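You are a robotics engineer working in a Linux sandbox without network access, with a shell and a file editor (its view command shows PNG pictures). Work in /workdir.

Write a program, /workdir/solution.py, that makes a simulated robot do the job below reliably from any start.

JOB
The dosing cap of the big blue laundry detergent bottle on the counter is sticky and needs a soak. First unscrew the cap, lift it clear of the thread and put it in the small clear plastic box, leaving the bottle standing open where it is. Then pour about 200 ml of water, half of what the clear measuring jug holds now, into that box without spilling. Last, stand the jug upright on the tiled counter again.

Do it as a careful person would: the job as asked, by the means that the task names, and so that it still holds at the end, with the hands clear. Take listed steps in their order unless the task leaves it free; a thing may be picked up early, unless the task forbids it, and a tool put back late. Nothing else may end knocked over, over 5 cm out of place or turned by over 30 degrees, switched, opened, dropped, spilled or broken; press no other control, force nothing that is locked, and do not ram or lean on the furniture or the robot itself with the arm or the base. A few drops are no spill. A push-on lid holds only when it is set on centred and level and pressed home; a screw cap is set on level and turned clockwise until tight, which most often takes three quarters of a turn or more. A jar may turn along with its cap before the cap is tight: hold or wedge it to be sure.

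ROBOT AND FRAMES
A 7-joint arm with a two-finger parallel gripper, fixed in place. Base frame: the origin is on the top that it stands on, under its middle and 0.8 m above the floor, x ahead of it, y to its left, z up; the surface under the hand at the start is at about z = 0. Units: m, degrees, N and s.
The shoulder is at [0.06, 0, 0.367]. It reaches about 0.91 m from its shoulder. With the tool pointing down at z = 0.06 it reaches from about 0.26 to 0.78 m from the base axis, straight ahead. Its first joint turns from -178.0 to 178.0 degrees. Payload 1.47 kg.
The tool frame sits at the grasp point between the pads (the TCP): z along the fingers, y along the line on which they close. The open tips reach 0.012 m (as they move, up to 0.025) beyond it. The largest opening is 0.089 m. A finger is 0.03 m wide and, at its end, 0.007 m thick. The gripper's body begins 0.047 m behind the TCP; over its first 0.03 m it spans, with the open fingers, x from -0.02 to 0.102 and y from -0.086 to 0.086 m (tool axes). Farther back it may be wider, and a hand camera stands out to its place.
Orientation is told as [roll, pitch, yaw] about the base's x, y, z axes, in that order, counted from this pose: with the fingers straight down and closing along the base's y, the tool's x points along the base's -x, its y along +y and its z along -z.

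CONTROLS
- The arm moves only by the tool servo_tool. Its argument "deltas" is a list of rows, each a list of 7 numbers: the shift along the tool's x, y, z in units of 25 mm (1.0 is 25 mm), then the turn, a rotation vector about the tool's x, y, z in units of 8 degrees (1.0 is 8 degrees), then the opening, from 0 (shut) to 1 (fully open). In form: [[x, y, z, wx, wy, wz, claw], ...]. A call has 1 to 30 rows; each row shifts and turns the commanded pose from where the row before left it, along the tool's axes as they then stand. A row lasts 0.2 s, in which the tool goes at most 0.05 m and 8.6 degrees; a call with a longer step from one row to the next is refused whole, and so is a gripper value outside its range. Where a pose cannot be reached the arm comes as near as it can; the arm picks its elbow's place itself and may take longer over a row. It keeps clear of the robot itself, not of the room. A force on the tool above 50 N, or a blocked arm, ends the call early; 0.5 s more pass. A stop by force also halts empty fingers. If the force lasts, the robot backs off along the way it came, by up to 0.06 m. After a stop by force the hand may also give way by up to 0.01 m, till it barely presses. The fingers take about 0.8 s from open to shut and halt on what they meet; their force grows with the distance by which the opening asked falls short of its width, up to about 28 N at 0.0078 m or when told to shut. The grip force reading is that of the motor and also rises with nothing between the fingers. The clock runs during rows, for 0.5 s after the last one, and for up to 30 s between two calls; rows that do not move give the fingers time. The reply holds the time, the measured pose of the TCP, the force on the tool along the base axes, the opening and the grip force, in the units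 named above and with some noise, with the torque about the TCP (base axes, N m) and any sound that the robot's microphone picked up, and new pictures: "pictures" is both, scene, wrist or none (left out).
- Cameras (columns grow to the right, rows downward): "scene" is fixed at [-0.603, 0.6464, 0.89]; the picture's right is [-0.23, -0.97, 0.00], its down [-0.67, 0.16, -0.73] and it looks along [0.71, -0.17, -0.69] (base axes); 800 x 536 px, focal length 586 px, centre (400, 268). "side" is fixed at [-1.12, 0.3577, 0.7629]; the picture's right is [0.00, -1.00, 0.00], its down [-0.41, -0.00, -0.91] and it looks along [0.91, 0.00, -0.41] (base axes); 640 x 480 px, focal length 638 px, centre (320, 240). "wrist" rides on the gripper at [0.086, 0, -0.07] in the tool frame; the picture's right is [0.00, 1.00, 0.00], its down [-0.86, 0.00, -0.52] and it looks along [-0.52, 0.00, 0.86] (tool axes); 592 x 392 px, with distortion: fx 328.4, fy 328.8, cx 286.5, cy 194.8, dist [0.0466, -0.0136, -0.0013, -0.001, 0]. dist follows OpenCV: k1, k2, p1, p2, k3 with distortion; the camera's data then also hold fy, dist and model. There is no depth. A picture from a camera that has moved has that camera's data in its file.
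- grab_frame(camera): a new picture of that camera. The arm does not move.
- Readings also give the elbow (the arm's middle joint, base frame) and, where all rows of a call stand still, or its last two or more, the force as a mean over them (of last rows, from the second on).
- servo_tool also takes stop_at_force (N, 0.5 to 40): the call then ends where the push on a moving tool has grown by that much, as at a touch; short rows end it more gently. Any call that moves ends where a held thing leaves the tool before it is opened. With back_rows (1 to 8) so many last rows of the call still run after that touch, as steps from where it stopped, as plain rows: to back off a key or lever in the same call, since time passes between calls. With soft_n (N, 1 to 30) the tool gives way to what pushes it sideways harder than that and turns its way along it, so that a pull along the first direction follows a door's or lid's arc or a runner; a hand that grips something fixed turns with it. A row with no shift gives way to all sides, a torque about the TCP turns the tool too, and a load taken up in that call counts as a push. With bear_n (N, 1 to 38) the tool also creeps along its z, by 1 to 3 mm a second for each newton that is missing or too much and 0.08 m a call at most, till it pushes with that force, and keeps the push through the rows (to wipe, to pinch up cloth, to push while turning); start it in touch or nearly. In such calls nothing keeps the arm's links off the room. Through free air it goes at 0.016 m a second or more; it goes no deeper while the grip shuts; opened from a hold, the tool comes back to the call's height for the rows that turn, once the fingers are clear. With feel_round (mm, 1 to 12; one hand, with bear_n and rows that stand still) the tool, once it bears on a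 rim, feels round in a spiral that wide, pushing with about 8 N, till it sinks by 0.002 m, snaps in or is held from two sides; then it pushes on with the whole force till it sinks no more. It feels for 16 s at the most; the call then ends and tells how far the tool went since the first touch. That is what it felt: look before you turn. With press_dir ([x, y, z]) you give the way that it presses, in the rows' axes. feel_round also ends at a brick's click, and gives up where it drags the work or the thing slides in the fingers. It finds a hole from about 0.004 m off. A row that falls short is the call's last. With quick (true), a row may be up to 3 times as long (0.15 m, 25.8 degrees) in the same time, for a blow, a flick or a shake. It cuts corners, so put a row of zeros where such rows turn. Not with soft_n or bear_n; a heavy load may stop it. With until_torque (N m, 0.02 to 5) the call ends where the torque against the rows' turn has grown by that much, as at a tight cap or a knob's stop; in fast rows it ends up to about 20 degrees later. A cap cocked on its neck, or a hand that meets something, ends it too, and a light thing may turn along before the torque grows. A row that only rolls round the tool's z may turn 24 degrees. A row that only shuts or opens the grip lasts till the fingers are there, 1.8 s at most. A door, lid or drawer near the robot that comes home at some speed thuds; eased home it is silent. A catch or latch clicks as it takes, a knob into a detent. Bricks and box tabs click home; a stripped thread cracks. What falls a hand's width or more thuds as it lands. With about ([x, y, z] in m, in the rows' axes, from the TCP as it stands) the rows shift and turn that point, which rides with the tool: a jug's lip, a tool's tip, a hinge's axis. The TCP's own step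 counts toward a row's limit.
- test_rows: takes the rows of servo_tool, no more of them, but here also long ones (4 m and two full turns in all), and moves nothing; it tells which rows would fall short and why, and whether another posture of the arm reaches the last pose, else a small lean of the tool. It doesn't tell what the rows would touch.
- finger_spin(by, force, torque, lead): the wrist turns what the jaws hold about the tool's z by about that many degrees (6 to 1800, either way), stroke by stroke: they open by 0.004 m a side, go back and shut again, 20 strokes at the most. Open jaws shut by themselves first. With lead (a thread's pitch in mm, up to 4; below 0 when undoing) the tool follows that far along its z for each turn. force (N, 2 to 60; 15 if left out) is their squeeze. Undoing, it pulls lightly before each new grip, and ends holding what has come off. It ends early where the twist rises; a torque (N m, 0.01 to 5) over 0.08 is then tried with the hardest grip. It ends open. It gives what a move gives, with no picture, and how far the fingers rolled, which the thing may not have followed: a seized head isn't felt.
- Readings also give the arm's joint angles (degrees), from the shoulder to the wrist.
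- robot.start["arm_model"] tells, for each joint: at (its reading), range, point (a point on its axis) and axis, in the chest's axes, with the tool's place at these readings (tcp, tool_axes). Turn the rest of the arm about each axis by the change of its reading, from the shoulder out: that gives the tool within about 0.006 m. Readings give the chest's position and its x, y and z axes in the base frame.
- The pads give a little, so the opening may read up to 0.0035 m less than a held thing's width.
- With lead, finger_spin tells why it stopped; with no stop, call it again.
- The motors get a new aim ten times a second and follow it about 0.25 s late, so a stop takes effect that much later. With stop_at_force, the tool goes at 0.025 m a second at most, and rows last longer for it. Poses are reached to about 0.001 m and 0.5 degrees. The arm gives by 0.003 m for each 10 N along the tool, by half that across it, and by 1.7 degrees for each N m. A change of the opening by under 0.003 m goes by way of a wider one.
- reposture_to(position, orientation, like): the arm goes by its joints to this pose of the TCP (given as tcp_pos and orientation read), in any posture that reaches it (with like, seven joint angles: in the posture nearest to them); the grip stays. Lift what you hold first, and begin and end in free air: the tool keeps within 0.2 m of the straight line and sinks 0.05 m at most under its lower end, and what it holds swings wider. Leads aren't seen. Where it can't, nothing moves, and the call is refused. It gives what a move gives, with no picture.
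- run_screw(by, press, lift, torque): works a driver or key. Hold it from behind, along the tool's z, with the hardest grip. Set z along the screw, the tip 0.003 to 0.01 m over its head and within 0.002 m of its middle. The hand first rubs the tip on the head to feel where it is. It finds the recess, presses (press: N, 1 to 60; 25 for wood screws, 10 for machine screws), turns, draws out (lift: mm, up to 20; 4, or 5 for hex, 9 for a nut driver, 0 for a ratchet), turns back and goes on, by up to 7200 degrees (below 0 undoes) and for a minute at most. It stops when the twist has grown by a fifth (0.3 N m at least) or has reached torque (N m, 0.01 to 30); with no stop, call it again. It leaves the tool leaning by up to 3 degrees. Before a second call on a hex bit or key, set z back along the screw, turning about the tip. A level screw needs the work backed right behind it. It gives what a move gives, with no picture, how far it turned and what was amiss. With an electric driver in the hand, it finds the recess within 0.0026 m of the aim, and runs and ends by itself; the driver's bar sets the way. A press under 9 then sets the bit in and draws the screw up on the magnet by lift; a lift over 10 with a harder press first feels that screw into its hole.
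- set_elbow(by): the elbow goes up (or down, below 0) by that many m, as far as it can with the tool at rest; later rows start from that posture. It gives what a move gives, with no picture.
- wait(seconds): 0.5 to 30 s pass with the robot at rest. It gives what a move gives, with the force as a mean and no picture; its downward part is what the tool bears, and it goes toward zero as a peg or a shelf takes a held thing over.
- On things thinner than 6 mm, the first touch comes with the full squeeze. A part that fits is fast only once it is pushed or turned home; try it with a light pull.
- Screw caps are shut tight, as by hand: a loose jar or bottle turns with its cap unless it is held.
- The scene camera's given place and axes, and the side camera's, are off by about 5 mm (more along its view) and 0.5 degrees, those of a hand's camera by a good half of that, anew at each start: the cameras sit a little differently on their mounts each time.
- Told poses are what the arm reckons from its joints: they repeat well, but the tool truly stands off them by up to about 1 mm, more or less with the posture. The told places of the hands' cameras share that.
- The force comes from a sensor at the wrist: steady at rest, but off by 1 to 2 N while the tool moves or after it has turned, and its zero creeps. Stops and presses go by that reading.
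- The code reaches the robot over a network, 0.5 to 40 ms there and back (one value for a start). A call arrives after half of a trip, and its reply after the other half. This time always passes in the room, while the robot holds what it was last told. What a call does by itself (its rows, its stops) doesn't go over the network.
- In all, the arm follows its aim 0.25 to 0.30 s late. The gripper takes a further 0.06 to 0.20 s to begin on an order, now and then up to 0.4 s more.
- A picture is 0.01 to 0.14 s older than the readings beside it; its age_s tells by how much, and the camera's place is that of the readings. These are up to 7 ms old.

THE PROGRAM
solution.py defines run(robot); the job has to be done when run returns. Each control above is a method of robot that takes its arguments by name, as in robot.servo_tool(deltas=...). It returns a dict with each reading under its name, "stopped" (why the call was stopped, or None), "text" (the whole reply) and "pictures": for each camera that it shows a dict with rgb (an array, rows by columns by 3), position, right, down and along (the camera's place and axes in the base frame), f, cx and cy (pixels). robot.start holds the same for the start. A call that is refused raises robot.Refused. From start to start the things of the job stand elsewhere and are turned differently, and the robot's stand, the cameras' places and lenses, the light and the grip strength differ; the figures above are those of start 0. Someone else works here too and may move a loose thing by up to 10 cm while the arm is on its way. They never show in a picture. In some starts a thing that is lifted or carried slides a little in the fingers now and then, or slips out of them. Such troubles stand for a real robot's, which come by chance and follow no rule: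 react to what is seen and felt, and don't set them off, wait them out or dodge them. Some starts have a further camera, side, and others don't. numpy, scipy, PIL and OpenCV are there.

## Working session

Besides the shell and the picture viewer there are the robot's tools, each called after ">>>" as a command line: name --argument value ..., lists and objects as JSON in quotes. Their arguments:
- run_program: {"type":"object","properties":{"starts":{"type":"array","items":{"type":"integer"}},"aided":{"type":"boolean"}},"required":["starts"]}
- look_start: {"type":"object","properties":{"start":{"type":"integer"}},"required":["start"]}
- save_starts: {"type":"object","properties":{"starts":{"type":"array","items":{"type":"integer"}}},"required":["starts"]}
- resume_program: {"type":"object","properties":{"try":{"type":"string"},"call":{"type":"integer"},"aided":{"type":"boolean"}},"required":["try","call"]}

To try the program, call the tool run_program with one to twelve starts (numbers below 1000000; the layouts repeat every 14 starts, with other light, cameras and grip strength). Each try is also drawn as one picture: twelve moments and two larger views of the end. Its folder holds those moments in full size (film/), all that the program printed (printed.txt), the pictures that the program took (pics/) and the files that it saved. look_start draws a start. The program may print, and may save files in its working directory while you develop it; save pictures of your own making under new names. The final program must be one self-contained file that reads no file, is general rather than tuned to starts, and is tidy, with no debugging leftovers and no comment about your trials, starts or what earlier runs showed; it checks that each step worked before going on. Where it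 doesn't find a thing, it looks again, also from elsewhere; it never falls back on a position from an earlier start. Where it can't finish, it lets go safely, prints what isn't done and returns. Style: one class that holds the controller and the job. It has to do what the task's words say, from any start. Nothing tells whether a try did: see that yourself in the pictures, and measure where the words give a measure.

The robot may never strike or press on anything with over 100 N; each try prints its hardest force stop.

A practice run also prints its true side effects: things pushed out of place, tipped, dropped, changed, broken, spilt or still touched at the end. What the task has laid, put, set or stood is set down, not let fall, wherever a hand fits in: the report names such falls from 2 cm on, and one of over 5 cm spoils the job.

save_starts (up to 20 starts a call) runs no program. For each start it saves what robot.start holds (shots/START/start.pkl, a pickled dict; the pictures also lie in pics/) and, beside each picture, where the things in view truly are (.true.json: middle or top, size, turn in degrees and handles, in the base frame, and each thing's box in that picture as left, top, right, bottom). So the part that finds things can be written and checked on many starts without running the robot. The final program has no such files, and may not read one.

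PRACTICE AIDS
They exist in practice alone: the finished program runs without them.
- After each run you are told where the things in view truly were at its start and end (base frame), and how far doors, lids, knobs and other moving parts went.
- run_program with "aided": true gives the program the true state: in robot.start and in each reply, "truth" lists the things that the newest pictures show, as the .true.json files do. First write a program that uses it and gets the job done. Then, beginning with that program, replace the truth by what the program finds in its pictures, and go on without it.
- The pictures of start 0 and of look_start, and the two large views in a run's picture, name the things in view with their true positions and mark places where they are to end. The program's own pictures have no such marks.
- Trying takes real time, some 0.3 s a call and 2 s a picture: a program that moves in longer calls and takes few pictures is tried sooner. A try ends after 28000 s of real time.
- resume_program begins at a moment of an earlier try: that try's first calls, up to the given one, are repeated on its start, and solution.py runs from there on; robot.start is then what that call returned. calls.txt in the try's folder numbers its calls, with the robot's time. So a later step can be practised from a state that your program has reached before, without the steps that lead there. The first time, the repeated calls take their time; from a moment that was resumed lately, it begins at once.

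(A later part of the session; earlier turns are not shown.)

>>> run_program --starts '[500,501,502,503,504,505,506,507,508,509,510,511]'

```text
start 500: the program ran to its end; ended at 250 s after 114 calls; force stops 0; side effects: none; picture: runs/043_start500/film.png
truly, at the start (base frame, m): laundry detergent middle [0.581, 0.513, 0.142], turned 39.0 degrees; lid middle [0.581, 0.513, 0.267], turned 39.0 degrees; clear plastic box middle [0.66, 0.169, 0.03], turned -123.0 degrees; measuring jug middle [0.217, 0.141, 0.073], turned 6.0 degrees; tiled counter top [0.382, -0.028, 0.0], turned -135.0 degrees; right insole heel middle [0.256, 0.0, 0.003], turned to 0.0 degrees (shut -75.0, open 75.0); shoelace middle [0.207, -0.123, 0.002]; right insole middle [0.334, -0.072, 0.005], turned -43.0 degrees; shoelace middle [0.104, -0.224, 0.002]; right insole toe middle [0.408, -0.135, 0.002], turned to -0.0 degrees (shut -75.0, open 75.0); sponge middle [0.272, -0.293, 0.016]; dial middle [0.191, -0.332, 0.048], turned to 0.0 degrees (shut 0.0, open 355.0); kitchen timer middle [0.191, -0.332, 0.017], turned -145.0 degrees; yellow-green cloth middle [0.444, -0.243, 0.007], its own corners [[0.466, -0.126, 0.001], [0.324, -0.253, 0.001], [0.424, -0.358, 0.001], [0.563, -0.225, 0.005]], 70% lying open; tile cleaner bottle trigger middle [0.312, -0.391, 0.225], turned to -0.0 degrees (shut 0.0, open 20.0)
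truly, at the end (base frame, m): laundry detergent middle [0.583, 0.515, 0.142], turned 44.0 degrees; lid middle [0.681, 0.16, 0.028], turned 16.0 degrees; clear plastic box middle [0.661, 0.169, 0.03], turned -123.0 degrees; measuring jug middle [0.229, 0.143, 0.073], turned 9.0 degrees; tiled counter top [0.382, -0.028, 0.0], turned -135.0 degrees; right insole heel middle [0.256, 0.0, 0.003], turned to 0.0 degrees (shut -75.0, open 75.0); right insole middle [0.334, -0.072, 0.005], turned -43.0 degrees
truly, parts that move: right insole heel turns from -75 (shut) to 75 (open) degrees: 0 at the start, 0 to 0 on the way, 0 at the end; right insole toe turns from -75 (shut) to 75 (open) degrees: -0 at the start, -0 to -0 on the way, -0 at the end; dial turns from 0 (shut) to 355 (open) degrees: 0 at the start, 0 to 0 on the way, 0 at the end; tile cleaner bottle trigger turns from 0 (shut) to 20 (open) degrees: -0 at the start, -0 to -0 on the way, -0 at the end; spray head turns from -25 (shut) to 30 (open) degrees: 0 at the start, 0 to 0 on the way, 0 at the end; tap gooseneck turns from -20 (shut) to 15 (open) degrees: 0 at the start, 0 to 0 on the way, 0 at the end; tap lever turns from 0 (shut) to 90 (open) degrees: 0 at the start, 0 to 0 on the way, 0 at the end
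Done: the cap soaks in about 199 ml and the jug stands again.

start 501: the program ran to its end; ended at 226 s after 112 calls; force stops 0; side effects: none; picture: runs/043_start501/film.png
truly, at the start (base frame, m): laundry detergent middle [0.553, -0.039, 0.142], turned -96.0 degrees; lid middle [0.553, -0.039, 0.267], turned -96.0 degrees; clear plastic box middle [0.437, -0.297, 0.03], turned -168.0 degrees; measuring jug middle [0.205, -0.251, 0.073], turned 171.0 degrees; tiled counter top [0.1, -0.24, 0.0], turned -180.0 degrees; bottle cap middle [0.267, -0.592, 0.319], turned 145.0 degrees; bottle cap middle [0.226, -0.504, 0.229], turned 130.0 degrees; big water bottle middle [0.267, -0.592, 0.162], turned 145.0 degrees; shoe soap bottle middle [0.226, -0.504, 0.117], turned 130.0 degrees; soft white brush middle [0.172, -0.432, 0.018], turned 148.0 degrees
truly, at the end (base frame, m): laundry detergent middle [0.556, -0.039, 0.142], turned -90.0 degrees; lid middle [0.441, -0.314, 0.028], turned -101.0 degrees; clear plastic box middle [0.437, -0.298, 0.03], turned -168.0 degrees; measuring jug middle [0.205, -0.249, 0.073], turned 171.0 degrees; tiled counter top [0.1, -0.24, 0.0], turned -180.0 degrees; bottle cap middle [0.226, -0.504, 0.229], turned 130.0 degrees; bottle cap middle [0.267, -0.592, 0.319], turned 145.0 degrees; shoe soap bottle middle [0.226, -0.504, 0.117], turned 130.0 degrees; clear lid middle [0.441, -0.296, 0.002], turned -168.0 degrees
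truly, parts that move: spray head turns from -25 (shut) to 30 (open) degrees: 0 at the start, 0 to 0 on the way, 0 at the end; tap gooseneck turns from -20 (shut) to 15 (open) degrees: 0 at the start, 0 to 0 on the way, 0 at the end; tap spout turns from -70 (shut) to 70 (open) degrees: 0 at the start, 0 to 0 on the way, 0 at the end; tap lever turns from 0 (shut) to 90 (open) degrees: 0 at the start, 0 to 0 on the way, 0 at the end; right insole toe turns from -75 (shut) to 75 (open) degrees: -0 at the start, -0 to -0 on the way, -0 at the end; right insole heel turns from -75 (shut) to 75 (open) degrees: 0 at the start, 0 to 0 on the way, 0 at the end
Done: the cap soaks in about 193 ml and the jug stands again.

start 502: the program ran to its end; ended at 217 s after 105 calls; force stops 0; side effects: none; picture: runs/043_start502/film.png
truly, at the start (base frame, m): laundry detergent middle [0.497, 0.038, 0.142], turned -171.0 degrees; lid middle [0.497, 0.038, 0.267], turned -171.0 degrees; clear plastic box middle [0.313, 0.347, 0.03], turned 12.0 degrees; measuring jug middle [0.461, 0.173, 0.073], turned 1.0 degrees; tiled counter top [0.65, 0.29, 0.0], turned 0.0 degrees; spray head middle [0.017, 0.469, 0.305], turned to 0.0 degrees (shut -25.0, open 30.0); tap gooseneck middle [0.006, 0.566, 0.404], turned to 0.0 degrees (shut -20.0, open 15.0); bottle cap middle [0.483, 0.642, 0.319], turned -35.0 degrees; bottle cap middle [0.524, 0.554, 0.229], turned -50.0 degrees; tap spout middle [-0.005, 0.66, 0.303], turned to 0.0 degrees (shut -70.0, open 70.0); tap lever middle [0.027, 0.66, 0.212], turned to 0.0 degrees (shut 0.0, open 90.0); green basin middle [0.275, 0.551, 0.04], turned 0.0 degrees; big water bottle middle [0.483, 0.642, 0.162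], turned -35.0 degrees; clear lid middle [0.309, 0.346, 0.003], turned 12.0 degrees
truly, at the end (base frame, m): laundry detergent middle [0.497, 0.036, 0.142], turned -169.0 degrees; lid middle [0.309, 0.365, 0.028], turned 173.0 degrees; clear plastic box middle [0.314, 0.348, 0.03], turned 12.0 degrees; measuring jug middle [0.463, 0.17, 0.073], turned -3.0 degrees; tiled counter top [0.65, 0.29, 0.0], turned 0.0 degrees; bottle cap middle [0.524, 0.554, 0.229], turned -50.0 degrees; clear lid middle [0.309, 0.346, 0.002], turned 12.0 degrees
truly, parts that move: spray head turns from -25 (shut) to 30 (open) degrees: 0 at the start, 0 to 0 on the way, 0 at the end; tap gooseneck turns from -20 (shut) to 15 (open) degrees: 0 at the start, 0 to 0 on the way, 0 at the end; tap spout turns from -70 (shut) to 70 (open) degrees: 0 at the start, 0 to 0 on the way, 0 at the end; tap lever turns from 0 (shut) to 90 (open) degrees: 0 at the start, 0 to 0 on the way, 0 at the end; right insole heel turns from -75 (shut) to 75 (open) degrees: 0 at the start, 0 to 0 on the way, 0 at the end; right insole toe turns from -75 (shut) to 75 (open) degrees: -0 at the start, -0 to -0 on the way, -0 at the end
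Done: the cap soaks in about 195 ml and the jug stands again.

start 503: the program ran to its end; ended at 227 s after 108 calls; force stops 0; side effects: none; picture: runs/043_start503/film.png
truly, at the start (base frame, m): laundry detergent middle [0.439, 0.032, 0.142], turned -21.0 degrees; lid middle [0.439, 0.032, 0.267], turned -21.0 degrees; clear plastic box middle [0.313, 0.347, 0.03], turned 12.0 degrees; measuring jug middle [0.723, 0.04, 0.073], turned -21.0 degrees; tiled counter top [0.65, 0.29, 0.0], turned 0.0 degrees
truly, at the end (base frame, m): laundry detergent middle [0.438, 0.032, 0.142], turned -20.0 degrees; lid middle [0.307, 0.365, 0.028], turned -36.0 degrees; clear plastic box middle [0.314, 0.347, 0.03], turned 12.0 degrees; measuring jug middle [0.722, 0.038, 0.073], turned -21.0 degrees; tiled counter top [0.65, 0.29, 0.0], turned 0.0 degrees; right insole heel middle [0.719, 0.181, 0.003], turned to 0.0 degrees (shut -75.0, open 75.0)
truly, parts that move: spray head turns from -25 (shut) to 30 (open) degrees: 0 at the start, 0 to 0 on the way, 0 at the end; tap gooseneck turns from -20 (shut) to 15 (open) degrees: 0 at the start, 0 to 0 on the way, 0 at the end; right insole heel turns from -75 (shut) to 75 (open) degrees: 0 at the start, 0 to 0 on the way, 0 at the end; tap spout turns from -70 (shut) to 70 (open) degrees: 0 at the start, 0 to 0 on the way, 0 at the end; tap lever turns from 0 (shut) to 90 (open) degrees: 0 at the start, 0 to 0 on the way, 0 at the end; right insole toe turns from -75 (shut) to 75 (open) degrees: -0 at the start, -0 to -0 on the way, -0 at the end
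Done: the cap soaks in about 196 ml and the jug stands again.

start 504: the program ran to its end; ended at 219 s after 112 calls; force stops 0; side effects: none; picture: runs/043_start504/film.png
truly, at the start (base frame, m): laundry detergent middle [0.08, 0.755, 0.142], turned 124.0 degrees; lid middle [0.08, 0.755, 0.267], turned 124.0 degrees; clear plastic box middle [0.297, 0.586, 0.03], turned -78.0 degrees; measuring jug middle [0.169, 0.389, 0.073], turned -78.0 degrees; tiled counter top [0.24, 0.25, 0.0], turned -90.0 degrees; bottle cap middle [0.504, 0.376, 0.229], turned -140.0 degrees; bottle cap middle [0.592, 0.417, 0.319], turned -125.0 degrees; shoe soap bottle middle [0.504, 0.376, 0.117], turned -140.0 degrees; tile cleaner bottle trigger middle [0.447, -0.056, 0.225], turned to -0.0 degrees (shut 0.0, open 20.0); big water bottle middle [0.592, 0.417, 0.162], turned -125.0 degrees; soft white brush middle [0.432, 0.322, 0.018], turned -122.0 degrees
truly, at the end (base frame, m): laundry detergent middle [0.081, 0.756, 0.142], turned 126.0 degrees; lid middle [0.315, 0.592, 0.028], turned 95.0 degrees; clear plastic box middle [0.297, 0.587, 0.03], turned -78.0 degrees; measuring jug middle [0.168, 0.389, 0.073], turned -77.0 degrees; tiled counter top [0.24, 0.25, 0.0], turned -90.0 degrees; bottle cap middle [0.504, 0.376, 0.229], turned -140.0 degrees; bottle cap middle [0.592, 0.417, 0.319], turned -125.0 degrees; right insole heel middle [0.131, 0.181, 0.003], turned to 0.0 degrees (shut -75.0, open 75.0)
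truly, parts that move: tile cleaner bottle trigger turns from 0 (shut) to 20 (open) degrees: -0 at the start, -0 to -0 on the way, -0 at the end; spray switch turns from 0 (shut) to 22 (open) degrees: -0 at the start, -0 to -0 on the way, -0 at the end; spray head turns from -25 (shut) to 30 (open) degrees: 0 at the start, 0 to 0 on the way, 0 at the end; tap gooseneck turns from -20 (shut) to 15 (open) degrees: 0 at the start, 0 to 0 on the way, 0 at the end; right insole toe turns from -75 (shut) to 75 (open) degrees: -0 at the start, -0 to -0 on the way, -0 at the end; right insole heel turns from -75 (shut) to 75 (open) degrees: 0 at the start, 0 to 0 on the way, 0 at the end
Done: the cap soaks in about 201 ml and the jug stands again.

start 505: the program ran to its end; ended at 215 s after 106 calls; force stops 0; side effects: none; picture: runs/043_start505/film.png
truly, at the start (base frame, m): laundry detergent middle [0.669, 0.053, 0.142], turned 139.0 degrees; lid middle [0.669, 0.053, 0.267], turned 139.0 degrees; clear plastic box middle [0.437, -0.297, 0.03], turned -168.0 degrees; measuring jug middle [0.209, -0.229, 0.073], turned 30.0 degrees; tiled counter top [0.1, -0.24, 0.0], turned -180.0 degrees
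truly, at the end (base frame, m): laundry detergent middle [0.669, 0.053, 0.142], turned 140.0 degrees; lid middle [0.442, -0.315, 0.028], turned 121.0 degrees; clear plastic box middle [0.437, -0.297, 0.03], turned -168.0 degrees; measuring jug middle [0.211, -0.23, 0.073], turned 29.0 degrees; tiled counter top [0.1, -0.24, 0.0], turned -180.0 degrees; bottle cap middle [0.226, -0.504, 0.229], turned 130.0 degrees; bottle cap middle [0.267, -0.592, 0.319], turned 145.0 degrees; shoe soap bottle middle [0.226, -0.504, 0.117], turned 130.0 degrees
truly, parts that move: spray head turns from -25 (shut) to 30 (open) degrees: 0 at the start, 0 to 0 on the way, 0 at the end; tap gooseneck turns from -20 (shut) to 15 (open) degrees: 0 at the start, 0 to 0 on the way, 0 at the end; tap spout turns from -70 (shut) to 70 (open) degrees: 0 at the start, 0 to 0 on the way, 0 at the end; tap lever turns from 0 (shut) to 90 (open) degrees: 0 at the start, 0 to 0 on the way, 0 at the end; right insole toe turns from -75 (shut) to 75 (open) degrees: -0 at the start, -0 to -0 on the way, -0 at the end; right insole heel turns from -75 (shut) to 75 (open) degrees: 0 at the start, 0 to 0 on the way, 0 at the end
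Done: the cap soaks in about 189 ml and the jug stands again.

start 506: the program ran to its end; ended at 252 s after 129 calls; force stops 0; side effects: none; picture: runs/043_start506/film.png
truly, at the start (base frame, m): laundry detergent middle [0.008, 0.861, 0.142], turned 26.0 degrees; lid middle [0.008, 0.861, 0.267], turned 26.0 degrees; clear plastic box middle [0.347, 0.586, 0.03], turned -78.0 degrees; measuring jug middle [0.121, 0.406, 0.073], turned -1.0 degrees; tiled counter top [0.29, 0.25, 0.0], turned -90.0 degrees
truly, at the end (base frame, m): laundry detergent middle [0.008, 0.863, 0.142], turned 30.0 degrees; lid middle [0.368, 0.577, 0.028], turned 24.0 degrees; clear plastic box middle [0.347, 0.587, 0.03], turned -78.0 degrees; measuring jug middle [0.117, 0.407, 0.073], turned -1.0 degrees; tiled counter top [0.29, 0.25, 0.0], turned -90.0 degrees
truly, parts that move: spray head turns from -25 (shut) to 30 (open) degrees: 0 at the start, 0 to 0 on the way, 0 at the end; tap gooseneck turns from -20 (shut) to 15 (open) degrees: 0 at the start, 0 to 0 on the way, 0 at the end; left insole heel turns from -75 (shut) to 75 (open) degrees: -2.6 at the start, -2.6 to -2.6 on the way, -2.6 at the end; right insole toe turns from -75 (shut) to 75 (open) degrees: -0 at the start, -0 to -0 on the way, -0 at the end; tap lever turns from 0 (shut) to 90 (open) degrees: 0 at the start, 0 to 0 on the way, 0 at the end; right insole heel turns from -75 (shut) to 75 (open) degrees: 0 at the start, 0 to 0 on the way, 0 at the end
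Done: the cap soaks in about 208 ml and the jug stands again.

start 507: the program ran to its end; ended at 303 s after 141 calls; force stops 0; side effects: none; picture: runs/043_start507/film.png
truly, at the start (base frame, m): laundry detergent middle [0.259, 0.137, 0.142], turned 141.0 degrees; lid middle [0.259, 0.137, 0.267], turned 141.0 degrees; clear plastic box middle [0.313, 0.347, 0.03], turned 12.0 degrees; measuring jug middle [0.628, 0.082, 0.073], turned -87.0 degrees; tiled counter top [0.65, 0.29, 0.0], turned 0.0 degrees; spray head middle [0.017, 0.469, 0.305], turned to 0.0 degrees (shut -25.0, open 30.0); tap gooseneck middle [0.006, 0.566, 0.404], turned to 0.0 degrees (shut -20.0, open 15.0); tap spout middle [-0.005, 0.66, 0.303], turned to 0.0 degrees (shut -70.0, open 70.0); tap lever middle [0.027, 0.66, 0.212], turned to 0.0 degrees (shut 0.0, open 90.0)
truly, at the end (base frame, m): laundry detergent middle [0.257, 0.136, 0.142], turned 145.0 degrees; lid middle [0.299, 0.361, 0.028], turned 72.0 degrees; clear plastic box middle [0.294, 0.346, 0.03], turned -4.0 degrees; measuring jug middle [0.479, 0.26, 0.073], turned -33.0 degrees; tiled counter top [0.65, 0.29, 0.0], turned 0.0 degrees; bottle cap middle [0.524, 0.554, 0.229], turned -50.0 degrees; bottle cap middle [0.483, 0.642, 0.319], turned -35.0 degrees; clear lid middle [0.309, 0.346, 0.002], turned 12.0 degrees
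truly, parts that move: spray head turns from -25 (shut) to 30 (open) degrees: 0 at the start, 0 to 0 on the way, 0 at the end; tap gooseneck turns from -20 (shut) to 15 (open) degrees: 0 at the start, 0 to 0 on the way, 0 at the end; tap spout turns from -70 (shut) to 70 (open) degrees: 0 at the start, 0 to 0 on the way, 0 at the end; tap lever turns from 0 (shut) to 90 (open) degrees: 0 at the start, 0 to 0 on the way, 0 at the end; right insole toe turns from -75 (shut) to 75 (open) degrees: -0 at the start, -0 to -0 on the way, -0 at the end; right insole heel turns from -75 (shut) to 75 (open) degrees: 0 at the start, 0 to 0 on the way, 0 at the end
Looking again: the jug has slid down to the finger tips.
Done: the cap soaks in about 219 ml and the jug stands again.

start 508: the program ran to its end; ended at 214 s after 104 calls; force stops 0; side effects: none; picture: runs/043_start508/film.png
truly, at the start (base frame, m): laundry detergent middle [0.363, 0.414, 0.142], turned -22.0 degrees; lid middle [0.363, 0.414, 0.267], turned -22.0 degrees; clear plastic box middle [0.66, 0.169, 0.03], turned -123.0 degrees; measuring jug middle [0.24, 0.227, 0.073], turned -117.0 degrees; tiled counter top [0.382, -0.028, 0.0], turned -135.0 degrees
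truly, at the end (base frame, m): laundry detergent middle [0.364, 0.414, 0.142], turned -20.0 degrees; lid middle [0.674, 0.16, 0.028], turned -43.0 degrees; clear plastic box middle [0.66, 0.169, 0.03], turned -123.0 degrees; measuring jug middle [0.242, 0.227, 0.073], turned -115.0 degrees; tiled counter top [0.382, -0.028, 0.0], turned -135.0 degrees; right insole heel middle [0.256, 0.0, 0.003], turned to 0.0 degrees (shut -75.0, open 75.0)
truly, parts that move: spray head turns from -25 (shut) to 30 (open) degrees: 0 at the start, 0 to 0 on the way, 0 at the end; tap gooseneck turns from -20 (shut) to 15 (open) degrees: 0 at the start, 0 to 0 on the way, 0 at the end; tap spout turns from -70 (shut) to 70 (open) degrees: 0 at the start, 0 to 0 on the way, 0 at the end; tap lever turns from 0 (shut) to 90 (open) degrees: 0 at the start, 0 to 0 on the way, 0 at the end; right insole toe turns from -75 (shut) to 75 (open) degrees: -0 at the start, -0 to -0 on the way, -0 at the end; right insole heel turns from -75 (shut) to 75 (open) degrees: 0 at the start, 0 to 0 on the way, 0 at the end
Done: the cap soaks in about 206 ml and the jug stands again.

start 509: the program ran to its end; ended at 266 s after 116 calls; force stops 0; side effects: none; picture: runs/043_start509/film.png
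truly, at the start (base frame, m): laundry detergent middle [0.133, 0.345, 0.142], turned 59.0 degrees; lid middle [0.133, 0.345, 0.267], turned 59.0 degrees; clear plastic box middle [0.347, 0.186, 0.03], turned -78.0 degrees; measuring jug middle [0.089, -0.228, 0.073], turned 108.0 degrees; tiled counter top [0.29, -0.15, 0.0], turned -90.0 degrees; spray switch middle [0.449, 0.487, 0.325], turned to -0.0 degrees (shut 0.0, open 22.0); spray head middle [0.469, 0.483, 0.305], turned to 0.0 degrees (shut -25.0, open 30.0); tap gooseneck middle [0.567, 0.494, 0.404], turned to 0.0 degrees (shut -20.0, open 15.0)
truly, at the end (base frame, m): laundry detergent middle [0.14, 0.343, 0.142], turned 71.0 degrees; lid middle [0.365, 0.196, 0.028], turned 52.0 degrees; clear plastic box middle [0.348, 0.186, 0.03], turned -78.0 degrees; measuring jug middle [0.089, -0.238, 0.073], turned 112.0 degrees; tiled counter top [0.29, -0.15, 0.0], turned -90.0 degrees; right insole heel middle [0.181, -0.219, 0.003], turned to 0.0 degrees (shut -75.0, open 75.0); shoelace middle [0.233, -0.341, 0.002]
truly, parts that move: spray switch turns from 0 (shut) to 22 (open) degrees: -0 at the start, -0 to -0 on the way, -0 at the end; spray head turns from -25 (shut) to 30 (open) degrees: 0 at the start, 0 to 0 on the way, 0 at the end; tap gooseneck turns from -20 (shut) to 15 (open) degrees: 0 at the start, 0 to 0 on the way, 0 at the end; tap spout turns from -70 (shut) to 70 (open) degrees: 0 at the start, 0 to 0 on the way, 0 at the end; tap lever turns from 0 (shut) to 90 (open) degrees: 0 at the start, 0 to 0 on the way, 0 at the end; right insole toe turns from -75 (shut) to 75 (open) degrees: -0 at the start, -0 to -0 on the way, -0 at the end; right insole heel turns from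 -75 (shut) to 75 (open) degrees: 0 at the start, 0 to 0 on the way, 0 at the end; dial turns from 0 (shut) to 355 (open) degrees: 0 at the start, 0 to 0 on the way, 0 at the end
Done: the cap soaks in about 206 ml and the jug stands again.

start 510: the program ran to its end; ended at 229 s after 109 calls; force stops 0; side effects: none; picture: runs/043_start510/film.png
truly, at the start (base frame, m): laundry detergent middle [0.012, -0.219, 0.142], turned 144.0 degrees; lid middle [0.012, -0.219, 0.267], turned 144.0 degrees; clear plastic box middle [0.347, -0.313, 0.03], turned -78.0 degrees; measuring jug middle [0.036, -0.62, 0.073], turned 32.0 degrees; tiled counter top [0.29, -0.65, 0.0], turned -90.0 degrees
truly, at the end (base frame, m): laundry detergent middle [0.012, -0.216, 0.142], turned 156.0 degrees; lid middle [0.367, -0.311, 0.028], turned 152.0 degrees; clear plastic box middle [0.348, -0.314, 0.03], turned -78.0 degrees; measuring jug middle [0.036, -0.623, 0.073], turned 31.0 degrees; tiled counter top [0.29, -0.65, 0.0], turned -90.0 degrees; right insole heel middle [0.181, -0.719, 0.003], turned to 0.0 degrees (shut -75.0, open 75.0)
truly, parts that move: spray head turns from -25 (shut) to 30 (open) degrees: 0 at the start, 0 to 0 on the way, 0 at the end; tap gooseneck turns from -20 (shut) to 15 (open) degrees: 0 at the start, 0 to 0 on the way, 0 at the end; spray switch turns from 0 (shut) to 22 (open) degrees: -0 at the start, -0 to -0 on the way, -0 at the end; tap spout turns from -70 (shut) to 70 (open) degrees: 0 at the start, 0 to 0 on the way, 0 at the end; tap lever turns from 0 (shut) to 90 (open) degrees: 0 at the start, 0 to 0 on the way, 0 at the end; right insole toe turns from -75 (shut) to 75 (open) degrees: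 -0 at the start, -0 to -0 on the way, -0 at the end; right insole heel turns from -75 (shut) to 75 (open) degrees: 0 at the start, 0 to 0 on the way, 0 at the end
Done: the cap soaks in about 203 ml and the jug stands again.

start 511: the program ran to its end; ended at 233 s after 105 calls; force stops 0; side effects: none; picture: runs/043_start511/film.png
truly, at the start (base frame, m): laundry detergent middle [-0.002, 0.526, 0.142], turned 64.0 degrees; lid middle [-0.002, 0.526, 0.267], turned 64.0 degrees; clear plastic box middle [0.347, 0.287, 0.03], turned -78.0 degrees; measuring jug middle [0.269, 0.113, 0.073], turned -11.0 degrees; tiled counter top [0.29, -0.05, 0.0], turned -90.0 degrees; spray switch middle [0.449, 0.587, 0.325], turned to -0.0 degrees (shut 0.0, open 22.0); spray head middle [0.469, 0.583, 0.305], turned to 0.0 degrees (shut -25.0, open 30.0)
truly, at the end (base frame, m): laundry detergent middle [0.001, 0.522, 0.142], turned 80.0 degrees; lid middle [0.366, 0.288, 0.028], turned -133.0 degrees; clear plastic box middle [0.348, 0.287, 0.03], turned -78.0 degrees; measuring jug middle [0.274, 0.115, 0.073], turned -9.0 degrees; tiled counter top [0.29, -0.05, 0.0], turned -90.0 degrees; bottle cap middle [0.554, 0.076, 0.229], turned -140.0 degrees; bottle cap middle [0.642, 0.117, 0.319], turned -125.0 degrees; clear lid middle [0.346, 0.291, 0.002], turned -78.0 degrees; shoe soap bottle middle [0.554, 0.076, 0.117], turned -140.0 degrees
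truly, parts that move: spray switch turns from 0 (shut) to 22 (open) degrees: -0 at the start, -0 to -0 on the way, -0 at the end; spray head turns from -25 (shut) to 30 (open) degrees: 0 at the start, 0 to 0 on the way, 0 at the end; tap lever turns from 0 (shut) to 90 (open) degrees: 0 at the start, 0 to 0 on the way, 0 at the end; right insole toe turns from -75 (shut) to 75 (open) degrees: -0 at the start, -0 to -0 on the way, -0 at the end; right insole heel turns from -75 (shut) to 75 (open) degrees: 0 at the start, 0 to 0 on the way, 0 at the end
Done: the cap soaks in about 209 ml and the jug stands again.
```

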